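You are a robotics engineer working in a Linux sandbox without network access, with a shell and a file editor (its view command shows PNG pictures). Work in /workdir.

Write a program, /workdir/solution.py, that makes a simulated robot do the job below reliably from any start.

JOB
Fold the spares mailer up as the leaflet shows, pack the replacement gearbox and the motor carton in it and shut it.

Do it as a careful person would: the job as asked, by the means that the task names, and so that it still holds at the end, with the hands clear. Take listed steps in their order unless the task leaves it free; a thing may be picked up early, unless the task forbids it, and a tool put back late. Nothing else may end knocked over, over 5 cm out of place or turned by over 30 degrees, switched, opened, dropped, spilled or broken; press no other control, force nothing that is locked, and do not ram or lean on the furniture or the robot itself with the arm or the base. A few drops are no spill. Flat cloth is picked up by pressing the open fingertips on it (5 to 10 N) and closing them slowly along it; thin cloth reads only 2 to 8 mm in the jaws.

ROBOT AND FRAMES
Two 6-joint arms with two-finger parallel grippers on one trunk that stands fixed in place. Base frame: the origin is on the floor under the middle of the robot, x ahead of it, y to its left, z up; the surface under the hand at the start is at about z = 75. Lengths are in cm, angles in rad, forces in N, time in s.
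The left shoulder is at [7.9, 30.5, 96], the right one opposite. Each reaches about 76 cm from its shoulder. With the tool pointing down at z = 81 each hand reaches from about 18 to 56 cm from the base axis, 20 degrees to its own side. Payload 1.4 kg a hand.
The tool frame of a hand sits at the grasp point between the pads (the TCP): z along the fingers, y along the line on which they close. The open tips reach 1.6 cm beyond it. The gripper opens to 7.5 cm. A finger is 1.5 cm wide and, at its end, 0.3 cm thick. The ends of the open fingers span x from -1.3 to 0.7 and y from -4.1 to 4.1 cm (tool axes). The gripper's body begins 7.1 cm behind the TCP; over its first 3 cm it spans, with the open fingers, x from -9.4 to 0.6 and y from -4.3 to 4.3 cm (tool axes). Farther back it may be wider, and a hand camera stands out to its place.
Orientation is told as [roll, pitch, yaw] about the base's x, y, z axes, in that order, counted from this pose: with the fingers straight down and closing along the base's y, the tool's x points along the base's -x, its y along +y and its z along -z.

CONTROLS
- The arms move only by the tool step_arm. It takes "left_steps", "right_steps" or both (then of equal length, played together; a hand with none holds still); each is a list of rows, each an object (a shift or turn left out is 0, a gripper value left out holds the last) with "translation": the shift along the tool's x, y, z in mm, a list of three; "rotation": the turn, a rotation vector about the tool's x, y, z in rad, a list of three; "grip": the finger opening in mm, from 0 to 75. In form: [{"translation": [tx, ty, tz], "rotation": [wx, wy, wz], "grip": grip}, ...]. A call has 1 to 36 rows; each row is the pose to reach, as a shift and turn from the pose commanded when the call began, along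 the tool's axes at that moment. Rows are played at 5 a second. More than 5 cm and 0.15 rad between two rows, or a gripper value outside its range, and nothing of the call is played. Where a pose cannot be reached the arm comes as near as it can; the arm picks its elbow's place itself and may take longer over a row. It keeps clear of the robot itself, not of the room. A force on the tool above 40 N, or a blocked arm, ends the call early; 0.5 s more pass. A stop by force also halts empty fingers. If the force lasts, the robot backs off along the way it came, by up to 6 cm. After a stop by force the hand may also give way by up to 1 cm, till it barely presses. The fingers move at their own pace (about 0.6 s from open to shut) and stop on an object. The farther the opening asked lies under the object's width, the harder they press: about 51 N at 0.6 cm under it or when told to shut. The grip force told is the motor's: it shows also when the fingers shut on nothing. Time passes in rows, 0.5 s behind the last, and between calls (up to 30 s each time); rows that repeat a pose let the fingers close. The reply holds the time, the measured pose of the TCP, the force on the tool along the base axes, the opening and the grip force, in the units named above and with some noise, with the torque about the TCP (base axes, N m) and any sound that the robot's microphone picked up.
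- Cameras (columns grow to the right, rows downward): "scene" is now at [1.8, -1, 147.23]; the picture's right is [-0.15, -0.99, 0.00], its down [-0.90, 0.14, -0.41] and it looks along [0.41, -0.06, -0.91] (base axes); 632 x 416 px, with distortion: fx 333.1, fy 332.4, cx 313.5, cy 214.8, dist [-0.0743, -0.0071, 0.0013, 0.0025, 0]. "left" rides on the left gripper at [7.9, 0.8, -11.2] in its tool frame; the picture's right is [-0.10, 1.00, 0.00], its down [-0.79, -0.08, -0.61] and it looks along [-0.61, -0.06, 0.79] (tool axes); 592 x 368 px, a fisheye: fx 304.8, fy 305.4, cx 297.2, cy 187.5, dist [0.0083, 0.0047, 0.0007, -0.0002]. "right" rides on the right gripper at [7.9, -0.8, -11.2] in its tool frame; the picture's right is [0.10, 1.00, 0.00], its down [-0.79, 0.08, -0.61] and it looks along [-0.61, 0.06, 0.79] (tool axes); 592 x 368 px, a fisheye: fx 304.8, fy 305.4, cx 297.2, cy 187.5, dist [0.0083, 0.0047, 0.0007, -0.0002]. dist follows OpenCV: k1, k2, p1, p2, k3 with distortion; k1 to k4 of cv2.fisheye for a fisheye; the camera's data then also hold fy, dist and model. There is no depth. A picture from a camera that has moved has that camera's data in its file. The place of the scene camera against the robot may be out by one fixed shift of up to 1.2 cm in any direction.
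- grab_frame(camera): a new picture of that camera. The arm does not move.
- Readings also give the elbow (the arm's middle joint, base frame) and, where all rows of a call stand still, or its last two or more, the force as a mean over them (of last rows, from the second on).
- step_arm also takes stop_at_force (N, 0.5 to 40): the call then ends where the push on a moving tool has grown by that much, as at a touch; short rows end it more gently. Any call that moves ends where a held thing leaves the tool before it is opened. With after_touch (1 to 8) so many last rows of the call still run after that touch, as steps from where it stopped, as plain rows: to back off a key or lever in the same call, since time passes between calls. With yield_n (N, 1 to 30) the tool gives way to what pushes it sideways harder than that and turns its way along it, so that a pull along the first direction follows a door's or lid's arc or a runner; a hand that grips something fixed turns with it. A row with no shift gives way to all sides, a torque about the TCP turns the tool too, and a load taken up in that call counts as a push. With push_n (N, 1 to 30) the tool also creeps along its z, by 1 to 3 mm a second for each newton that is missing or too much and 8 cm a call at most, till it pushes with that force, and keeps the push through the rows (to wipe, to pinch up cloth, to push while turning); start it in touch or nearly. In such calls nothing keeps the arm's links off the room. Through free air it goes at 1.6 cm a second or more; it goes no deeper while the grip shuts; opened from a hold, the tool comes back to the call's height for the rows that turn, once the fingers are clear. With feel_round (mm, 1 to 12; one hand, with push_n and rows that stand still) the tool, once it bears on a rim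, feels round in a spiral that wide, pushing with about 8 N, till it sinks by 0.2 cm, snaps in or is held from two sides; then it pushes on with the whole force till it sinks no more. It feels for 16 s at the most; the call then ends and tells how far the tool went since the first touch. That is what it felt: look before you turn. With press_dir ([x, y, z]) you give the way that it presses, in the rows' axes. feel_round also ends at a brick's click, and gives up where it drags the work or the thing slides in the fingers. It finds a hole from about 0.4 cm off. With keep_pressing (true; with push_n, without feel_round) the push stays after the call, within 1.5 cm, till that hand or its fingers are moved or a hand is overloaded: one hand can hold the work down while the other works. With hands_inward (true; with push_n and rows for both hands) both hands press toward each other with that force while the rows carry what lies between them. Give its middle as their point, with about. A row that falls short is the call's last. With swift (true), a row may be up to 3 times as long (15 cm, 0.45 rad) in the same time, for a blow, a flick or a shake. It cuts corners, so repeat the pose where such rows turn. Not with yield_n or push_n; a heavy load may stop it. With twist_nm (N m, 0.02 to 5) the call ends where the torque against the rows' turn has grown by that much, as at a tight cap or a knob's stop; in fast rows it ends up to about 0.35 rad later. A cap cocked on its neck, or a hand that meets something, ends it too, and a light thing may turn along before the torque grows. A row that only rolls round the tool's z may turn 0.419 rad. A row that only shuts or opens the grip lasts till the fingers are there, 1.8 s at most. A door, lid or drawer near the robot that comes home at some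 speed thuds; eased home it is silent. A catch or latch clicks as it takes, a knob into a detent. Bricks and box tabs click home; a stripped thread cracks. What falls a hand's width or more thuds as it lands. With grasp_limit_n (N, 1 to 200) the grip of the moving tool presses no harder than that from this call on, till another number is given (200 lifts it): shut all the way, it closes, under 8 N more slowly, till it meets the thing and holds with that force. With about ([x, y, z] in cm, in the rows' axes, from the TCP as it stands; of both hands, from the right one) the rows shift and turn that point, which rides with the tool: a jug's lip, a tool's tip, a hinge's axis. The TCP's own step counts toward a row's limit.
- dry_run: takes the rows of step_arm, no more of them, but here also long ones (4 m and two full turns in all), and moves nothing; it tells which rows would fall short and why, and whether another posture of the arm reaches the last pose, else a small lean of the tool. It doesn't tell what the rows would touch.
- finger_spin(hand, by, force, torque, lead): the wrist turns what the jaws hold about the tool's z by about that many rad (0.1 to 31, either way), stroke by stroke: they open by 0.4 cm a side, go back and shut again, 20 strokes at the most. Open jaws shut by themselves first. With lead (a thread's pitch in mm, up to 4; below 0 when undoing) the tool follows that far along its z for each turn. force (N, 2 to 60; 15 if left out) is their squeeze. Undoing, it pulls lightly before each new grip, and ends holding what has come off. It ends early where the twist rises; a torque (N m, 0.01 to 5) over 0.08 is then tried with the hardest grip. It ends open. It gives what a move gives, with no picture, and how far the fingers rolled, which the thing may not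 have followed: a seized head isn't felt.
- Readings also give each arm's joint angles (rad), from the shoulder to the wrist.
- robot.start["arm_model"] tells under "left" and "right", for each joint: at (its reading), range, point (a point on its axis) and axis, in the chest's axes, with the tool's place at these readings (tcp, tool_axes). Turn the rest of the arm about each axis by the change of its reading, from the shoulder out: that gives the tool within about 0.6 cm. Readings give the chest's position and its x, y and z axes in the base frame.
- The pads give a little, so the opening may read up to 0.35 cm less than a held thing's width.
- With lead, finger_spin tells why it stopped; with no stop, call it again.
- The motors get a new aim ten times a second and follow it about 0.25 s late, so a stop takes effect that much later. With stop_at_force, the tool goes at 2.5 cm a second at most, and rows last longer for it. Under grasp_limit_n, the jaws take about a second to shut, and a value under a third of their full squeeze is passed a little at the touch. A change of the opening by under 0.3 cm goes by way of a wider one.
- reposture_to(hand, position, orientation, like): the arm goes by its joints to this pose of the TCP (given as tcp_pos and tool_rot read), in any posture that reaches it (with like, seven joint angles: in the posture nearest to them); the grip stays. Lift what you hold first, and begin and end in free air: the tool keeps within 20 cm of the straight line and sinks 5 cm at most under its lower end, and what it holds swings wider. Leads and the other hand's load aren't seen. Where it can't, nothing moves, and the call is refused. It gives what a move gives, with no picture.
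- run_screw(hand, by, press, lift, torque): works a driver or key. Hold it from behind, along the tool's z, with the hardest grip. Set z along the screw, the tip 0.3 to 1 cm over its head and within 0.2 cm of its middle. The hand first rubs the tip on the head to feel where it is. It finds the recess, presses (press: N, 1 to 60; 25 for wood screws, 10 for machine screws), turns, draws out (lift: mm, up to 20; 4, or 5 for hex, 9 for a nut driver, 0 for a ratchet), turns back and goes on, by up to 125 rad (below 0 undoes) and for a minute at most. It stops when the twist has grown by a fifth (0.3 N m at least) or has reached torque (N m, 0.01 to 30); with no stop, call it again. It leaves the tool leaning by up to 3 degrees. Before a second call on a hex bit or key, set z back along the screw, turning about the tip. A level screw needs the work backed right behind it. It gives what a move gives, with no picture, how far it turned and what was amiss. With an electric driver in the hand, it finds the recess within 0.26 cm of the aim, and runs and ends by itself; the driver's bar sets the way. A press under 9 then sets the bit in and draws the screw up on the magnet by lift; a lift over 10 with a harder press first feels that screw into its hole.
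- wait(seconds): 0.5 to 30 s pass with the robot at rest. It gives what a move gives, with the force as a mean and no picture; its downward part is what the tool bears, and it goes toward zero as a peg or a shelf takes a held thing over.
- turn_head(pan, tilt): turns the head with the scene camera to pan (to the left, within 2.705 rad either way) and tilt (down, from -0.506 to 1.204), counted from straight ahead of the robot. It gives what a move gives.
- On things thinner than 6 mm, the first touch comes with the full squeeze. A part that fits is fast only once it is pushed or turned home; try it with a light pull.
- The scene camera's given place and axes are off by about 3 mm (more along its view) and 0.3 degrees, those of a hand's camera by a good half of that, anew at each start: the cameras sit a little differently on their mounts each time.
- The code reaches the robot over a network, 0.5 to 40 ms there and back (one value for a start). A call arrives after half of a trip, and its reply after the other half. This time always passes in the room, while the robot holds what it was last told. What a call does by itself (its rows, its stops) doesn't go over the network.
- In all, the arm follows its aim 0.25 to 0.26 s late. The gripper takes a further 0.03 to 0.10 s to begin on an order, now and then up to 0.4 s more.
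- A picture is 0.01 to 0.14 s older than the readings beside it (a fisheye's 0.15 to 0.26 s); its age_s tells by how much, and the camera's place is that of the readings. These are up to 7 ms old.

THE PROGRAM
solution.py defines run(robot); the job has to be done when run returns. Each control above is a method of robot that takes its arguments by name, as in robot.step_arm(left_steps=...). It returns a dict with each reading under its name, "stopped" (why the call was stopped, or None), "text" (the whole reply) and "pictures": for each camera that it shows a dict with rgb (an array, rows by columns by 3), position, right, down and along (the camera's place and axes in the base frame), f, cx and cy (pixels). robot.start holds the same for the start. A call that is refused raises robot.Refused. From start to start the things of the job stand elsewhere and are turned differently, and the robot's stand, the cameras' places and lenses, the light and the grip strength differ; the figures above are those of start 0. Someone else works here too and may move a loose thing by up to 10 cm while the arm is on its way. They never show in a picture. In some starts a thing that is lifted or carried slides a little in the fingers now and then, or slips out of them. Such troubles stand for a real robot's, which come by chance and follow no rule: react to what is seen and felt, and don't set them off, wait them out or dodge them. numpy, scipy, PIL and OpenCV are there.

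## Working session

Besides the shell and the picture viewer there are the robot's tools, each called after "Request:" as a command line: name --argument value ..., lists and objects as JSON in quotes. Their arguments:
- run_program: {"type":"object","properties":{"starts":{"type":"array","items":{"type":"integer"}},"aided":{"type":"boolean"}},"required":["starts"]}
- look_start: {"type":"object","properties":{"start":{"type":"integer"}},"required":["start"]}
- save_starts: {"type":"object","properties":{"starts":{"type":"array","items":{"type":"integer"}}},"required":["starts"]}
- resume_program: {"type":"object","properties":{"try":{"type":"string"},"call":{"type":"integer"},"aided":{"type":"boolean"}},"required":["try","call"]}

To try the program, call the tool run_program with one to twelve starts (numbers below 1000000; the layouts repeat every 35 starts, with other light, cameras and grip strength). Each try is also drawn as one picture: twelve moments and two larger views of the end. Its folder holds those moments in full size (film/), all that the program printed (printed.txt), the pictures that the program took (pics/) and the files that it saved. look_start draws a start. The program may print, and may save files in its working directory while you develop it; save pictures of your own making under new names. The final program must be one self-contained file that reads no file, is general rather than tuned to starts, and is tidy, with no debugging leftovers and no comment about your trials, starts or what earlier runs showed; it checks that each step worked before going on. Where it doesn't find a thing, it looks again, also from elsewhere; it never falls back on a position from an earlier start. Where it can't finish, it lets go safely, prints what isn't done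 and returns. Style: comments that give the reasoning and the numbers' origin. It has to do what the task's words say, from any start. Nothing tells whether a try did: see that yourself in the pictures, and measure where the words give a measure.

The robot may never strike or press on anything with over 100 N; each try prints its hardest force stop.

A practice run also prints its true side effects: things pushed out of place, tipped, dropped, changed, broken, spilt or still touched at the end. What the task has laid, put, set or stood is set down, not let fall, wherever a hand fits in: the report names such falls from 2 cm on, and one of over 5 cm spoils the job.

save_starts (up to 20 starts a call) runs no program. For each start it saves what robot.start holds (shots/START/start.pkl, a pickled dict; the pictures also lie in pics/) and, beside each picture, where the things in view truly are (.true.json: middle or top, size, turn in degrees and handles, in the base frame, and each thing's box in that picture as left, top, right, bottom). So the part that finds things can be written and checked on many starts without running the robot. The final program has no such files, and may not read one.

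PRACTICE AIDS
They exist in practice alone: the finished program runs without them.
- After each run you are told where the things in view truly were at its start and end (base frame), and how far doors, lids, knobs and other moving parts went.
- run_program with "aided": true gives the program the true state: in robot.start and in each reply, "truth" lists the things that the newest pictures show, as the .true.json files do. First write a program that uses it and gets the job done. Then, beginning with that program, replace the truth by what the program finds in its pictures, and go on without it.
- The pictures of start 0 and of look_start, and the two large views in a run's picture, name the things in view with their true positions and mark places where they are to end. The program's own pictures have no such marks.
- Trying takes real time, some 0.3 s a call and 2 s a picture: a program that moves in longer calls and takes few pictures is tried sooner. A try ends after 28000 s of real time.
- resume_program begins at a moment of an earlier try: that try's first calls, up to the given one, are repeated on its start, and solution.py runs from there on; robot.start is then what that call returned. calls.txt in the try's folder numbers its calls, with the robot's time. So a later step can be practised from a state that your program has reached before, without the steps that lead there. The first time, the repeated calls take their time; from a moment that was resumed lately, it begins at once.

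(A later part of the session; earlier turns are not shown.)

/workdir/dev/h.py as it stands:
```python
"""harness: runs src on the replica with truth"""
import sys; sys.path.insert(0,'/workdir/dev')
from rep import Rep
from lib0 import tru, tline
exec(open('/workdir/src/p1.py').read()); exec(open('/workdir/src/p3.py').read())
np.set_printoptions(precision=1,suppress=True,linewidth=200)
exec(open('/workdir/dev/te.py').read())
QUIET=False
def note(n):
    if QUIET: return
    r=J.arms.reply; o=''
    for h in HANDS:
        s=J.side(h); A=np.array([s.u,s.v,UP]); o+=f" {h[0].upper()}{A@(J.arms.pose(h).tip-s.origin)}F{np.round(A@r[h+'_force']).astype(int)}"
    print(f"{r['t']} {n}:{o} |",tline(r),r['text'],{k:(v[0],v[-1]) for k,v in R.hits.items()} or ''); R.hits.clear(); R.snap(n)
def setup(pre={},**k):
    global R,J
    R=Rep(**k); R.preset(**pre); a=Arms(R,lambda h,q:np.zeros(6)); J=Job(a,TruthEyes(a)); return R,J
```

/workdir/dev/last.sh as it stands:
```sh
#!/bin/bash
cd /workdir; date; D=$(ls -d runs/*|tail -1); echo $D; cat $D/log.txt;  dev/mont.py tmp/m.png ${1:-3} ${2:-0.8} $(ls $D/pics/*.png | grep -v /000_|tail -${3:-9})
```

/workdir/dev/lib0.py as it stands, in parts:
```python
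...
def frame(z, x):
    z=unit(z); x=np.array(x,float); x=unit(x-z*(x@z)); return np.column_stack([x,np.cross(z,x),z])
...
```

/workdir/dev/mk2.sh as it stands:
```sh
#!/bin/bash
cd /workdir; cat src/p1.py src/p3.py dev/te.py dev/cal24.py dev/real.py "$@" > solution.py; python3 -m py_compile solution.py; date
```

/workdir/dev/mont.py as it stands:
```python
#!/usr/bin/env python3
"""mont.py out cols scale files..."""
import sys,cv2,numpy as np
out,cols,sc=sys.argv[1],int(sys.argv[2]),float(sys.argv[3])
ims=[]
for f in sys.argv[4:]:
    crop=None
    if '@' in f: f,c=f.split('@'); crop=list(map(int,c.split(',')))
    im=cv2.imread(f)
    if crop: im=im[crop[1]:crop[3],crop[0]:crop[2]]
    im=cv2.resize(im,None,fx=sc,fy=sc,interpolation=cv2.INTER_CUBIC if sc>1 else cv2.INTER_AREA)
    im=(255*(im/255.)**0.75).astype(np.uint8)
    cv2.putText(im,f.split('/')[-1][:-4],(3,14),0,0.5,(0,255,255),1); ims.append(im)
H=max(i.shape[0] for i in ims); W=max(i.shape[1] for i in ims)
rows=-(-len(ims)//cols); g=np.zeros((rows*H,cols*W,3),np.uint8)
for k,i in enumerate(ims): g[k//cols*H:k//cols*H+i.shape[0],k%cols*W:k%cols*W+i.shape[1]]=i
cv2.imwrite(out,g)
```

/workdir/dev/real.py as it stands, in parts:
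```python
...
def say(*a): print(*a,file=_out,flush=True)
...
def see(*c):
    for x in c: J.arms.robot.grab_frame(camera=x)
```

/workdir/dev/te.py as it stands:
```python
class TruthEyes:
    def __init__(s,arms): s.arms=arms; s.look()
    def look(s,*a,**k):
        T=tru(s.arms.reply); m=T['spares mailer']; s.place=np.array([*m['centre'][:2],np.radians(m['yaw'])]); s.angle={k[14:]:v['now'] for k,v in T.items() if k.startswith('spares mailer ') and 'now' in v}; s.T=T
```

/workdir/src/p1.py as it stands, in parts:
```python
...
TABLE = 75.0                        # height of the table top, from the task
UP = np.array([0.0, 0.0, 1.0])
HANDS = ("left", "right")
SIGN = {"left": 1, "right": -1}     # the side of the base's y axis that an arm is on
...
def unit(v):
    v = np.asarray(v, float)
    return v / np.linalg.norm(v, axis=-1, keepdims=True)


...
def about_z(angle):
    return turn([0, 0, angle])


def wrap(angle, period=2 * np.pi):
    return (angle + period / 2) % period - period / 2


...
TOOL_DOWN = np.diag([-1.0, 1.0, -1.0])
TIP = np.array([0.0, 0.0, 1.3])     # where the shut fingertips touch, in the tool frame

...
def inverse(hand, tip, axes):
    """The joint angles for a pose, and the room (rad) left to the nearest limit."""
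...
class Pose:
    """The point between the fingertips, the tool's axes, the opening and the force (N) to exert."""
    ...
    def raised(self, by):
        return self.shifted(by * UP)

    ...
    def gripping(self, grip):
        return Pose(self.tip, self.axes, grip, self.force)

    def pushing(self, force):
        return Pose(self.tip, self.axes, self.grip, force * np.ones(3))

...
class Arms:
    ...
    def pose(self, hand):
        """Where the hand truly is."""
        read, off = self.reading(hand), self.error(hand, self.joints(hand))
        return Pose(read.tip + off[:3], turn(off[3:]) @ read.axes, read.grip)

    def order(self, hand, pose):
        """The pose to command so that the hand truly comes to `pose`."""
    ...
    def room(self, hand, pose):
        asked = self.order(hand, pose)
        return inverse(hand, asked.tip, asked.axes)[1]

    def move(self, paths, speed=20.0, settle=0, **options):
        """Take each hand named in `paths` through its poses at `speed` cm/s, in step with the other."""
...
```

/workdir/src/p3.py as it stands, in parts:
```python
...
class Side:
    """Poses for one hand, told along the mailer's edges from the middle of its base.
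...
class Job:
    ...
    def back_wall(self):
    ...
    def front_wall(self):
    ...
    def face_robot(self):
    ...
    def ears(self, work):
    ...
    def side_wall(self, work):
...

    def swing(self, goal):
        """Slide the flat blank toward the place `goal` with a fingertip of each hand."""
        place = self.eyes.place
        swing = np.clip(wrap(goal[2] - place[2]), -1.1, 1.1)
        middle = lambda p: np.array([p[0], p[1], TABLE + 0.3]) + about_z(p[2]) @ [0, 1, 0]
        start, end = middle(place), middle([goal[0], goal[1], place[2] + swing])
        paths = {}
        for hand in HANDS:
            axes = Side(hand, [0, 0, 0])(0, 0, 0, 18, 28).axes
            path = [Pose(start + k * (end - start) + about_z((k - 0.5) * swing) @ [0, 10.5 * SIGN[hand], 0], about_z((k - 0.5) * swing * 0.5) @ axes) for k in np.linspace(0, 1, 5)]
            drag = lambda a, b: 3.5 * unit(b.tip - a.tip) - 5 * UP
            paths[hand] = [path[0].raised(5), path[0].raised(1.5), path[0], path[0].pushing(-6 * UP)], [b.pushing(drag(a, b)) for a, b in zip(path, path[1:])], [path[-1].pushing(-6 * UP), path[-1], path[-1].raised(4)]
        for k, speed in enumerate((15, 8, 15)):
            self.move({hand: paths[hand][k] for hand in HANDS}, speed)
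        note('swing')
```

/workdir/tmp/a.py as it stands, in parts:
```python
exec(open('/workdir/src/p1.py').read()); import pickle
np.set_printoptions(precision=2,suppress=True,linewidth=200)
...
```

Request:
run_program --starts '[23]' --aided true

```text
start 23: the program ran to its end; ended at 49 s after 40 calls; force stops 0; side effects: none; picture: runs/017_start23/film.png
truly, at the start (base frame, cm): spares mailer middle [25.4, -14.8, 75.1], turned -113.0 degrees; replacement gearbox middle [22.0, 15.8, 76.0], turned 65.0 degrees; spares mailer inside top [25.8, -15.0, 75.3], turned -113.0 degrees; motor carton middle [30.3, -37.8, 76.0], turned -33.0 degrees; spares mailer right back ear middle [28.1, -27.4, 75.1], turned to 0.0 degrees (shut 90.0, open 0.0); spares mailer left front ear middle [22.7, -2.2, 75.1], turned to -0.0 degrees (shut 90.0, open 0.0); spares mailer left outer wall middle [30.1, -4.0, 75.1], turned to -0.0 degrees (shut 90.0, open 0.0); spares mailer left wall top middle [31.4, -1.0, 75.1], turned to -0.0 degrees (shut 90.0, open 0.0); spares mailer right outer wall middle [20.8, -25.7, 75.1], turned to -0.0 degrees (shut 90.0, open 0.0); spares mailer right wall top middle [19.5, -28.7, 75.1], turned to -0.0 degrees (shut 90.0, open 0.0); spares mailer left inner wall middle [32.6, 2.0, 75.1], turned to -0.0 degrees (shut 90.0, open 0.0); spares mailer right inner wall middle [18.2, -31.6, 75.1], turned to -0.0 degrees (shut 90.0, open 0.0); spares mailer right lid wing middle [35.4, -29.8, 75.1], turned to 0.0 degrees (shut 90.0, open 0.0); spares mailer left back ear middle [36.4, -8.1, 75.1], turned to 0.0 degrees (shut 90.0, open 0.0); spares mailer front wall middle [18.5, -11.8, 75.1], turned to 0.0 degrees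 (shut 90.0, open 0.0); spares mailer back wall middle [32.4, -17.8, 75.1], turned to -0.0 degrees (shut 90.0, open 0.0)
truly, at the end (base frame, cm): spares mailer middle [25.4, -14.8, 75.1], turned -113.0 degrees; replacement gearbox middle [22.0, 15.8, 76.0], turned 65.0 degrees; spares mailer inside top [25.8, -15.0, 75.3], turned -113.0 degrees; motor carton middle [30.3, -37.8, 76.0], turned -33.0 degrees; spares mailer left lid wing middle [43.1, -11.7, 75.1], turned to 0.0 degrees (shut 90.0, open 0.0); spares mailer lid middle [39.3, -20.7, 75.1], turned to -0.0 degrees (shut 90.0, open 0.0); spares mailer left back ear middle [36.4, -8.1, 75.1], turned to 0.0 degrees (shut 90.0, open 0.0); spares mailer back wall middle [32.4, -17.8, 75.1], turned to -0.0 degrees (shut 90.0, open 0.0); spares mailer tuck flap middle [45.8, -23.5, 75.1], turned to -0.0 degrees (shut 90.0, open 0.0); spares mailer left outer wall middle [30.1, -4.0, 75.1], turned to -0.0 degrees (shut 90.0, open 0.0); spares mailer right lid wing middle [35.4, -29.8, 75.1], turned to 0.0 degrees (shut 90.0, open 0.0); spares mailer left wall top middle [31.4, -1.0, 75.1], turned to -0.0 degrees (shut 90.0, open 0.0); spares mailer left inner wall middle [32.6, 2.0, 75.1], turned to -0.0 degrees (shut 90.0, open 0.0); spares mailer right back ear middle [28.1, -27.4, 75.1], turned to 0.0 degrees (shut 90.0, open 0.0); spares mailer left front ear middle [22.7, -2.2, 75.1], turned to -0.0 degrees (shut 90.0, open 0.0); spares mailer front wall middle [18.5, -11.8, 75.1], turned to 0.0 degrees (shut 90.0, open 0.0)
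truly, parts that move: spares mailer right back ear turns from 90 (shut) to 0 (open) degrees: 0 at the start, 0 to 0 on the way, 0 at the end; spares mailer left front ear turns from 90 (shut) to 0 (open) degrees: -0 at the start, -0 to -0 on the way, -0 at the end; spares mailer left outer wall turns from 90 (shut) to 0 (open) degrees: -0 at the start, -0 to -0 on the way, -0 at the end; spares mailer left wall top turns from 90 (shut) to 0 (open) degrees: -0 at the start, -0 to -0 on the way, -0 at the end; spares mailer right outer wall turns from 90 (shut) to 0 (open) degrees: -0 at the start, -0 to -0 on the way, -0 at the end; spares mailer right wall top turns from 90 (shut) to 0 (open) degrees: -0 at the start, -0 to -0 on the way, -0 at the end; spares mailer left inner wall turns from 90 (shut) to 0 (open) degrees: -0 at the start, -0 to -0 on the way, -0 at the end; spares mailer right inner wall turns from 90 (shut) to 0 (open) degrees: -0 at the start, -0 to -0 on the way, -0 at the end
```

```bash
cd /workdir && dev/last.sh 1 1 1
```

```text
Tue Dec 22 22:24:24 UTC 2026
runs/017_start23
{'stopped': None, 't': 0.0, 'left_tcp_pos': [26.85, -0.82, 96.44], 'left_tool_rot': [0.016, 0.014, -0.003], 'left_force': [-0.2, 0.6, 0.6], 'left_torque': [-0.01, 0.03, 0.02], 'left_width': 7.49, 'left_grip_force': 0.2, 'left_joint angles': [0.883, 0.524, 0.0, 1.227, 1.412, 1.569, 0.88], 'left_elbow': [15.59, 18.3, 118.9], 'right_tcp_pos': [26.18, -29.55, 96.22], 'right_tool_rot': [0.007, -0.005, 0.0], 'right_force': [-0.1, 0.6, -0.3], 'right_torque': [-0.01, -0.02, -0.04], 'right_width': 7.49, 'right_grip_force': 0.2, 'right_joint angles': [0.014, -0.101, 0.0, 1.991, 1.246, 1.564, 0.014], 'right_elbow': [5.3, -29.99, 122.29], 'chest position': [-0.02, -0.02, 96.0], 'chest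 axes': [[1.0, 0.0, 0.0], [0.0, 1.0, 0.0], [0.0, 0.0, 1.0]], 'head pan, tilt': [-0.051, 1.018]}
t: 0.0
left_tcp_pos: [26.85, -0.82, 96.44]
left_tool_rot: [0.016, 0.014, -0.003]
left_force: [-0.2, 0.6, 0.6]
left_torque: [-0.01, 0.03, 0.02]
left_width: 7.49
left_grip_force: 0.2
left_joint angles: [0.883, 0.524, 0.0, 1.227, 1.412, 1.569, 0.88]
left_elbow: [15.59, 18.3, 118.9]
right_tcp_pos: [26.18, -29.55, 96.22]
right_tool_rot: [0.007, -0.005, 0.0]
right_force: [-0.1, 0.6, -0.3]
right_torque: [-0.01, -0.02, -0.04]
right_width: 7.49
right_grip_force: 0.2
right_joint angles: [0.014, -0.101, 0.0, 1.991, 1.246, 1.564, 0.014]
right_elbow: [5.3, -29.99, 122.29]
chest position: [-0.02, -0.02, 96.0]
chest axes: [[1.0, 0.0, 0.0], [0.0, 1.0, 0.0], [0.0, 0.0, 1.0]]
head pan, tilt: [-0.051, 1.018]
60 right hand would fall short: row 28, 29, 30 (row 28: the arm would meet the robot's body; short by 0.3 cm and 0.0 rad; no clear po
66 right hand would fall short: row 9, 10, 11, 12, 13, 14, 15, 16, 17, 18, 19, 20, 21, 22, 23, 24, 25, 26, 27, 28, 29, 30 (row 9: the
72 right hand would fall short: row 9, 10, 11, 12, 13, 14, 15, 16, 17, 18, 19, 20, 21, 22, 23, 24, 25, 26, 27, 28, 29, 30 (row 9: the
76 right hand would fall short: row 28, 29, 30 (row 28: the arm would meet the robot's body; short by 0.8 cm and 0.0 rad; no clear po
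80 right hand would fall short: row 28, 29, 30 (row 28: the arm would meet the robot's body; short by 0.8 cm and 0.0 rad; no clear po
84 right hand would fall short: row 28, 29, 30 (row 28: the arm would meet the robot's body; short by 0.8 cm and 0.0 rad; no clear po
t: 9.2
left_tcp_pos: [32.94, 32.08, 96.62]
left_tool_rot: [0.002, -0.01, -0.038]
left_force: [-0.4, -0.5, 0.8]
left_torque: [0.02, 0.05, 0.0]
left_width: 0.0
left_grip_force: 44.6
left_joint angles: [-0.059, 0.15, 0.0, 1.716, 1.265, 1.573, -0.099]
left_elbow: [11.99, 30.39, 122.08]
right_tcp_pos: [35.3, -25.21, 89.81]
right_tool_rot: [-0.012, -0.01, -0.003]
right_force: [3.5, 0.6, -0.8]
right_torque: [-0.05, -0.08, -0.04]
right_width: 0.0
right_grip_force: 42.1
right_joint angles: [0.147, 0.297, 0.0, 1.812, 1.025, 1.585, 0.152]
right_elbow: [15.61, -28.59, 121.3]
chest position: [-0.02, -0.02, 96.0]
chest axes: [[1.0, -0.0001, 0.0], [0.0001, 1.0, 0.0], [0.0, 0.0, 1.0]]
head pan, tilt: [-0.051, 1.018]
left [-0.01  0.06  0.08 -0.13 -0.07 -0.09] [0.18 0.38 0.45 0.44 0.28 0.27]
right [ 0.02  0.    0.08 -0.09  0.05 -0.02] [0.27 0.44 0.41 0.39 0.31 0.33]
```

View /workdir/start0/pics/000_scene.png

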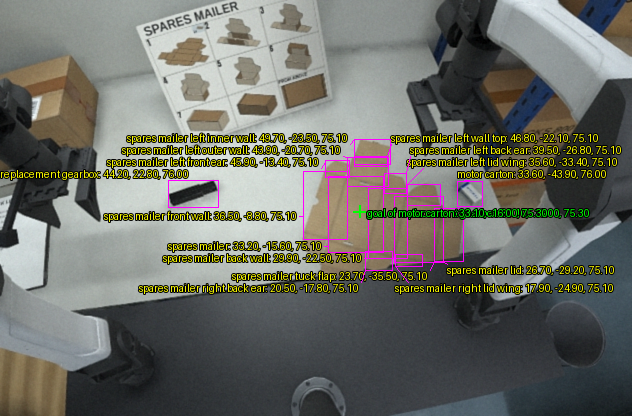

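```bash
cd /workdir
python3 - <<'E'
import re
s=open('/workdir/src/p3.py').read()
i=s.index('    def swing(')
s=s[:i]+'''    def swing(self, goal):
        """Slide the flat blank toward the place `goal` with a fingertip of each hand."""
        place = self.eyes.place
        swing = np.clip(wrap(goal[2] - place[2]), -1.1, 1.1)
        middle = lambda p: np.array([p[0], p[1], TABLE + 0.3]) + about_z(p[2]) @ [0, 1, 0]
        start, end = middle(place), middle([goal[0], goal[1], place[2] + swing])
        paths = {}
        for hand in HANDS:
            def on_blank(k):
                tip = start + k * (end - start) + about_z((k - 0.5) * swing) @ [0, 10.5 * SIGN[hand], 0]
                return Pose(tip, Side(hand, [0, 0, 0])(0, 0, 0, 15, np.clip(2 * (tip[0] - 33), -5, 30)).axes)
            path = [on_blank(k) for k in np.linspace(0, 1, 5)]
            drag = lambda a, b: DRAG * unit(b.tip - a.tip) - PRESS * UP
            paths[hand] = [path[0].raised(5), path[0].raised(1.5), path[0], path[0].pushing(-PRESS * UP)], [b.pushing(drag(a, b)) for a, b in zip(path, path[1:])]
        for k, speed in enumerate((15, 8)):
            self.move({hand: paths[hand][k] for hand in HANDS}, speed); note('swing')
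        self.move({hand: [self.arms.pose(hand).gripping(0).pushing(-2 * UP), self.arms.pose(hand).gripping(0).raised(4)] for hand in HANDS})
        note('swing')
PRESS, DRAG = 6, 3
'''
open('/workdir/src/p3.py','w').write(s)
E
cat > tmp/t.py <<'E'
exec(open('/workdir/dev/h.py').read())
for PRESS,DRAG in ((4,2),(6,3),(9,5)):
  R,J=setup(pose=(37.6,-1.3,-107),items=((45,45,0),(45,-45,0))); R.views=[(0,89)]
  J.swing([39,2,np.pi])
E
python3 tmp/t.py
```

```text
3.7 swing: L[7.3 7.1 0.3]F[ 1 -1  5] R[ 7.2 -8.7  0.6]F[ 0 -1  7] | M[37.6, -1.3, 75.13] -107.0 tilt0   
5.9 swing: L[12.4 -2.   0.5]F[ 0  7 10] R[7.6 1.3 0.3]F[ 3 -2  5] | M[39.13, 0.06, 75.13] -148.1 tilt0   
6.9 swing: L[12.4 -2.2  4.5]F[ 0  1 -1] R[7.6 1.2 4.2]F[ 0  1 -1] | M[39.13, 0.06, 75.13] -148.2 tilt0   
3.9 swing: L[7.3 7.1 0.3]F[ 1 -1  7] R[ 7.2 -8.7  0.6]F[ 0 -1  9] | M[37.6, -1.3, 75.13] -107.0 tilt0   
6.3 swing: L[12.5 -1.   0.5]F[ 1  8 14] R[7.8 1.1 0.3]F[ 3 -4  7] | M[38.58, 0.23, 75.13] -146.7 tilt0   
7.3 swing: L[12.4 -1.1  4.4]F[ 0  1 -1] R[7.7 1.  4.2]F[ 0  1 -1] | M[38.59, 0.23, 75.13] -146.9 tilt0   
3.9 swing: L[7.3 7.1 0.3]F[ 1 -1 10] R[ 7.2 -8.7  0.6]F[ 1 -1 12] | M[37.6, -1.3, 75.13] -107.0 tilt0   
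6.5 swing: L[12.6 -0.1  0.5]F[ 1 11 20] R[8.  1.  0.3]F[ 4 -6 10] | M[37.84, 0.53, 75.13] -146.2 tilt0   
7.7 swing: L[12.6 -0.3  4.4]F[ 0  1 -1] R[7.8 0.9 4.2]F[ 0  1 -1] | M[37.87, 0.54, 75.13] -147.0 tilt0   
```

```bash
cd /workdir && python3 - <<'E'
s=open('/workdir/src/p3.py').read()
s=s.replace('''                return Pose(tip, Side(hand, [0, 0, 0])(0, 0, 0, 15, np.clip(2 * (tip[0] - 33), -5, 30)).axes)
''','''                poses = [Pose(tip, Side(hand, [0, 0, 0])(0, 0, 0, out, back).axes) for out, back in ((0, 10), (0, 0), (5, 15), (10, 20), (15, 30))]
                return next((p for p in poses if self.arms.room(hand, p) > 0.1), poses[0])
''')
open('/workdir/src/p3.py','w').write(s)
s=open('/workdir/src/p1.py').read()
s=s.replace('''        asked = self.order(hand, pose)
        return inverse(hand, asked.tip, asked.axes)[1]
''','''        """How far a pose is from the joints' ends (rad) and from the robot's own plate (dm)."""
        asked = self.order(hand, pose)
        camera = asked.tip + asked.axes @ (CAMERA_IN_TOOL - TIP)
        plate = min(max(camera[0] - PLATE[0], camera[2] - PLATE[1]), asked.tip[0] - PLATE[0] + 1.5) / 10
        return min(inverse(hand, asked.tip, asked.axes)[1], plate)
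''').replace('''TIP = np''','''CAMERA_IN_TOOL = np.array([7.9, 0.0, -11.2])
PLATE = (18.5, 87.5)                # a hand camera must be ahead of this x or above this z (by dry_run)
TIP = np''')
open('/workdir/src/p1.py','w').write(s)
E
python3 tmp/t.py
```

```text
3.7 swing: L[7.  7.2 0.4]F[ 0 -1  5] R[ 7.1 -8.6  0.4]F[-1 -1  5] | M[37.6, -1.3, 75.13] -107.0 tilt0   
6.1 swing: L[12.8 -3.1  0.4]F[0 7 5] R[7.7 1.5 0.4]F[-1 -5  4] | M[38.8, 0.69, 75.13] -150.1 tilt0   
7.1 swing: L[12.8 -3.3  4.3]F[ 0  1 -1] R[7.6 1.4 4.2]F[ 1  0 -1] | M[38.8, 0.69, 75.12] -150.1 tilt0   
3.7 swing: L[7.1 7.2 0.4]F[ 0 -1  7] R[ 7.1 -8.6  0.4]F[-1 -1  7] | M[37.6, -1.3, 75.13] -107.0 tilt0   
6.5 swing: L[12.9 -2.9  0.4]F[0 8 7] R[7.6 1.5 0.4]F[ 0 -5  6] | M[38.31, 0.91, 75.12] -152.6 tilt0   
7.5 swing: L[12.9 -3.1  4.3]F[ 0  1 -1] R[7.5 1.5 4.3]F[ 1  0 -1] | M[38.31, 0.91, 75.12] -152.6 tilt0   
3.9 swing: L[7.  7.2 0.4]F[ 0 -1 10] R[ 7.1 -8.6  0.4]F[-1 -1 10] | M[37.6, -1.3, 75.13] -107.0 tilt0   
6.9 swing: L[13.  -3.2  0.4]F[ 0  9 10] R[7.5 1.9 0.4]F[ 0 -6  9] | M[38.54, 0.99, 75.12] -157.0 tilt0   
7.9 swing: L[13.  -3.4  4.3]F[ 0  1 -1] R[7.4 1.9 4.2]F[ 1  0 -1] | M[38.54, 0.99, 75.12] -157.0 tilt0   
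```

```bash
cd /workdir && cat > tmp/t.py <<'E'
exec(open('/workdir/dev/h.py').read())
import mujoco
def cons():
    o={}
    for i,c in enumerate(R.d.contact):
        f=np.zeros(6); mujoco.mj_contactForce(R.m,R.d,i,f); k=tuple(R.m.body(R.m.geom_bodyid[g]).name or 'finger' for g in c.geom); o[k]=o.get(k,0)+c.frame.reshape(3,3).T@f[:3]
    print({k:v for k,v in o.items() if np.linalg.norm(v)>.3})
n0=note
def note(n): n0(n); cons()
R,J=setup(pose=(37.6,-1.3,-107),items=((45,45,0),(45,-45,0)),edge=0); R.views=[(0,89)]
J.swing([39,2,np.pi])
E
python3 tmp/t.py
```

```text
3.7 swing: L[7.1 7.2 0.4]F[ 0 -1  7] R[ 7.1 -8.6  0.4]F[-1 -1  7] | M[37.6, -1.3, 75.13] -107.0 tilt0   
{('world', 'base'): array([-0. ,  0. ,  1.8]), ('world', 'front wall'): array([0. , 0.1, 4.5]), ('world', 'right front ear'): array([-0. ,  0. ,  0.5]), ('world', 'left front ear'): array([0. , 0. , 0.4]), ('world', 'back wall'): array([-0., -0.,  3.]), ('world', 'lid'): array([-0.2,  0.1,  1.5]), ('world', 'right back ear'): array([-0. , -0. ,  0.7]), ('world', 'left back ear'): array([0. , 0. , 0.5]), ('world', 'right outer wall'): array([-0. , -0. ,  0.6]), ('world', 'left outer wall'): array([-0. , -0.1,  0.4]), ('world', 'replacement gearbox'): array([-0. ,  0. ,  0.8]), ('front wall', 'finger'): array([-0.1,  0.2,  6.8]), ('back wall', 'finger'): array([-0.2, -0.1,  7.1])}
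6.5 swing: L[12.9 -2.9  0.4]F[0 8 7] R[7.6 1.5 0.4]F[ 0 -5  6] | M[38.5, 0.92, 75.13] -153.5 tilt0   
{('world', 'base'): array([-0.1, -0.5,  4.9]), ('world', 'front wall'): array([-0.7, -0.6,  2.6]), ('world', 'left front ear'): array([-0.3,  0.1,  0.6]), ('world', 'back wall'): array([0.6, 0. , 2.3]), ('world', 'right back ear'): array([ 0.2, -0.2,  0.5]), ('world', 'left back ear'): array([0. , 0.1, 0.3]), ('world', 'left outer wall'): array([-0.4,  0.5,  1.5]), ('world', 'replacement gearbox'): array([ 0. , -0. ,  0.8]), ('front wall', 'finger'): array([-1.4,  0.5,  3.3]), ('left front ear', 'finger'): array([-1.8,  0.6,  3. ]), ('right back ear', 'finger'): array([ 2.6, -1.7,  6. ])}
7.5 swing: L[12.9 -3.1  4.3]F[ 0  1 -1] R[7.5 1.5 4.3]F[ 1  0 -1] | M[38.5, 0.92, 75.13] -153.5 tilt0   
{('world', 'replacement gearbox'): array([-0. ,  0. ,  0.8])}
```

```bash
cd /workdir && cat > dev/e10.py <<'E'
def run(robot):
    J=setup(robot); look=lambda:(see('scene'),J.eyes.look())
    J.move({h:Pose([33,32*SIGN[h],95],TOOL_DOWN) for h in HANDS})
    try:
        for k in range(5):
            J.swing([39,2,np.pi]); look()
            if abs(wrap(J.eyes.place[2]-np.pi))<.15: break
        J.back_wall(); look(); J.front_wall(); look(); J.face_robot(); look()
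        J.ears('right'); look(); see('right'); J.side_wall('right'); look(); see('right','left')
    except Failed as e: say(e); see('scene')
E
dev/mk2.sh dev/e10.py
```

```text
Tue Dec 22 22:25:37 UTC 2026
```

Request:
run_program --starts '[24]' --aided true

```text
start 24: the program ran to its end; ended at 54 s after 31 calls; force stops 0; side effects: none; picture: runs/018_start24/film.png
truly, at the start (base frame, cm): spares mailer middle [37.6, -1.3, 75.1], turned -107.0 degrees; replacement gearbox middle [55.8, 15.9, 76.0], turned 77.0 degrees; spares mailer inside top [38.0, -1.4, 75.3], turned -107.0 degrees; motor carton middle [53.0, -25.1, 76.0], turned 6.0 degrees; spares mailer right inner wall middle [32.2, -18.7, 75.1], turned to -0.0 degrees (shut 90.0, open 0.0); spares mailer left inner wall middle [43.0, 16.2, 75.1], turned to -0.0 degrees (shut 90.0, open 0.0); clipboard middle [45.5, 71.0, 75.9], turned -84.0 degrees; spares mailer left front ear middle [33.6, 11.0, 75.1], turned to -0.0 degrees (shut 90.0, open 0.0); spares mailer right wall top middle [33.2, -15.7, 75.1], turned to -0.0 degrees (shut 90.0, open 0.0); spares mailer left wall top middle [42.1, 13.1, 75.1], turned to -0.0 degrees (shut 90.0, open 0.0); packing box middle [-7.0, 63.0, 79.0], turned 3.0 degrees; spares mailer left outer wall middle [41.1, 10.0, 75.1], turned to -0.0 degrees (shut 90.0, open 0.0); spares mailer right outer wall middle [34.1, -12.6, 75.1], turned to -0.0 degrees (shut 90.0, open 0.0); packing box lid middle [-7.5, 72.0, 89.0], turned to 105.0 degrees (shut 0.0, open 120.0); spares mailer right back ear middle [41.6, -13.5, 75.1], turned to 0.0 degrees (shut 90.0, open 0.0)
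truly, at the end (base frame, cm): spares mailer middle [38.1, 1.7, 75.2], turned -172.0 degrees; replacement gearbox middle [57.8, 15.5, 76.0], turned 104.0 degrees; spares mailer inside top [38.1, 1.3, 75.3], turned -172.0 degrees; motor carton middle [53.0, -25.1, 76.0], turned 6.0 degrees; spares mailer right outer wall middle [26.4, 0.0, 75.2], turned to 0.0 degrees (shut 90.0, open 0.0); spares mailer right front ear middle [26.6, 7.6, 75.2], turned to 0.3 degrees (shut 90.0, open 0.0); spares mailer front wall middle [37.0, 9.2, 75.2], turned to -0.0 degrees (shut 90.0, open 0.0); spares mailer right wall top middle [23.1, -0.4, 75.2], turned to -0.0 degrees (shut 90.0, open 0.0); spares mailer left front ear middle [47.4, 10.5, 75.2], turned to 0.2 degrees (shut 90.0, open 0.0); spares mailer right back ear middle [28.7, -7.1, 75.2], turned to 0.3 degrees (shut 90.0, open 0.0); spares mailer right inner wall middle [20.0, -0.9, 75.2], turned to 0.0 degrees (shut 90.0, open 0.0); spares mailer back wall middle [39.1, -5.9, 75.1], turned to 0.0 degrees (shut 90.0, open 0.0); spares mailer left outer wall middle [49.7, 3.3, 75.2], turned to 0.0 degrees (shut 90.0, open 0.0); spares mailer right lid wing middle [30.4, -14.5, 75.2], turned to 0.4 degrees (shut 90.0, open 0.0); spares mailer left wall top middle [53.0, 3.8, 75.2], turned to 0.1 degrees (shut 90.0, open 0.0); spares mailer lid middle [40.1, -13.2, 75.2], turned to 0.2 degrees (shut 90.0, open 0.0)
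truly, parts that move: spares mailer right inner wall turns from 90 (shut) to 0 (open) degrees: -0 at the start, -0 to -0 on the way, 0 at the end; spares mailer left inner wall turns from 90 (shut) to 0 (open) degrees: -0 at the start, -0 to 0.1 on the way, 0.1 at the end; spares mailer left front ear turns from 90 (shut) to 0 (open) degrees: -0 at the start, -0 to 0.2 on the way, 0.2 at the end; spares mailer right wall top turns from 90 (shut) to 0 (open) degrees: -0 at the start, -0 to -0 on the way, -0 at the end; spares mailer left wall top turns from 90 (shut) to 0 (open) degrees: -0 at the start, -0 to 0.1 on the way, 0.1 at the end; spares mailer left outer wall turns from 90 (shut) to 0 (open) degrees: -0 at the start, -0 to 0.1 on the way, 0 at the end; spares mailer right outer wall turns from 90 (shut) to 0 (open) degrees: -0 at the start, -0 to -0 on the way, 0 at the end; packing box lid turns from 0 (shut) to 120 (open) degrees: 105 at the start, 105 to 105 on the way, 105 at the end
```

```bash
cd /workdir && dev/last.sh 3 0.8 9
```

```text
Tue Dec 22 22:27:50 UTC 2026
runs/018_start24
5.0 swing: L[7.1 6.8 0.5]F[2 3 7] R[ 7.  -9.   0.2]F[-1 -1  8] | M[37.6, -1.3, 75.1] -107.0 tilt0 
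8.0 swing: L[12.6 -3.   0.5]F[1 7 6] R[7.8 1.9 0.3]F[-3 -5  7] | M[38.0, 0.7, 75.1] -153.0 tilt0 
9.1 swing: L[12.4 -2.7  4.1]F[ 0 -4 -2] R[8.1 1.9 3.9]F[-3 -2 -4] | M[38.0, 0.7, 75.1] -154.0 tilt0 
11.1 swing: L[ 9.3 -2.3  0.5]F[-1 -1  7] R[11.1  2.6  0.2]F[-1  2  6] | M[38.0, 0.7, 75.2] -153.0 tilt0 
12.8 swing: L[ 8.3 -7.   0.5]F[1 2 6] R[8.3 5.6 0.3]F[ 3 -3  5] | M[38.1, 1.3, 75.2] -163.0 tilt0 
14.0 swing: L[ 8.3 -6.9  4.2]F[-1  1 -2] R[8.4 5.7 4. ]F[ 0  3 -2] | M[38.1, 1.3, 75.2] -164.0 tilt0 
15.8 swing: L[ 9.4 -1.3  0.5]F[3 2 7] R[11.4  1.6  0.2]F[ 0 -1  7] | M[38.1, 1.3, 75.2] -164.0 tilt0 
17.4 swing: L[ 9.4 -4.2  0.5]F[3 4 5] R[10.   3.3  0.3]F[ 1 -8  4] | M[38.0, 1.7, 75.2] -169.0 tilt0 
18.5 swing: L[ 9.3 -4.1  4.3]F[-3 -3 -2] R[10.1  3.3  3.8]F[ 1  1 -2] | M[38.0, 1.7, 75.2] -169.0 tilt0 
20.3 swing: L[ 9.6 -1.   0.4]F[3 4 8] R[11.3  1.2  0.2]F[ 0 -1  5] | M[38.0, 1.7, 75.2] -169.0 tilt0 
21.8 swing: L[ 9.6 -2.6  0.5]F[3 7 7] R[10.8  2.3  0.3]F[-1 -8  4] | M[38.1, 1.7, 75.1] -172.0 tilt0 
23.0 swing: L[ 9.6 -2.3  4.3]F[ 0 -1 -2] R[10.9  2.5  4. ]F[ 1  0 -4] | M[38.1, 1.7, 75.2] -172.0 tilt0 
29.2 butt: L[2.2 0.1 0.1]F[ 0 -1 16] R[24.7 -0.2  0.1]F[4 1 5] | M[38.1, 1.7, 75.1] -172.0 tilt0 
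31.8 tuck: L[2.2 0.1 0.1]F[ 0 -1 16] R[23.8 -0.2  4.6]F[10 -3  0] | M[38.1, 1.7, 75.1] -172.0 tilt0 B=6 LID=9 T=4
33.9 around: L[2.2 0.1 0.1]F[-3 -2 14] R[22.1 -0.1  2.6]F[-2  4  2] | M[38.1, 1.7, 75.1] -172.0 tilt0 
38.0 carry: L[2.2 0.1 0.1]F[-1  0 15] R[ 4.4 -0.5 18.7]F[ 7  4 -3] | M[38.1, 1.7, 75.1] -172.0 tilt0 
43.0 under: L[9.3 2.6 0.1]F[-1  4 14] R[14.  -0.1  5.1]F[ 0 -1  0] | M[38.1, 1.7, 75.2] -172.0 tilt0 
46.6 140: L[9.3 2.6 0.1]F[-1  1 11] R[-3.4  0.   5.8]F[0 0 2] | M[38.1, 1.7, 75.2] -172.0 tilt0 
49.1 off: L[9.3 2.6 0.1]F[ 0  0 11] R[10.4  0.1  8.3]F[-1  7  2] | M[38.1, 1.7, 75.2] -172.0 tilt0 
   ! 53.5 ["right hand out of reach, approached as far as the arm can: row 19 (row 19: the arm would meet the robot's body; short by 2.0 cm and 0.017 rad)"]
a move was cut short
```

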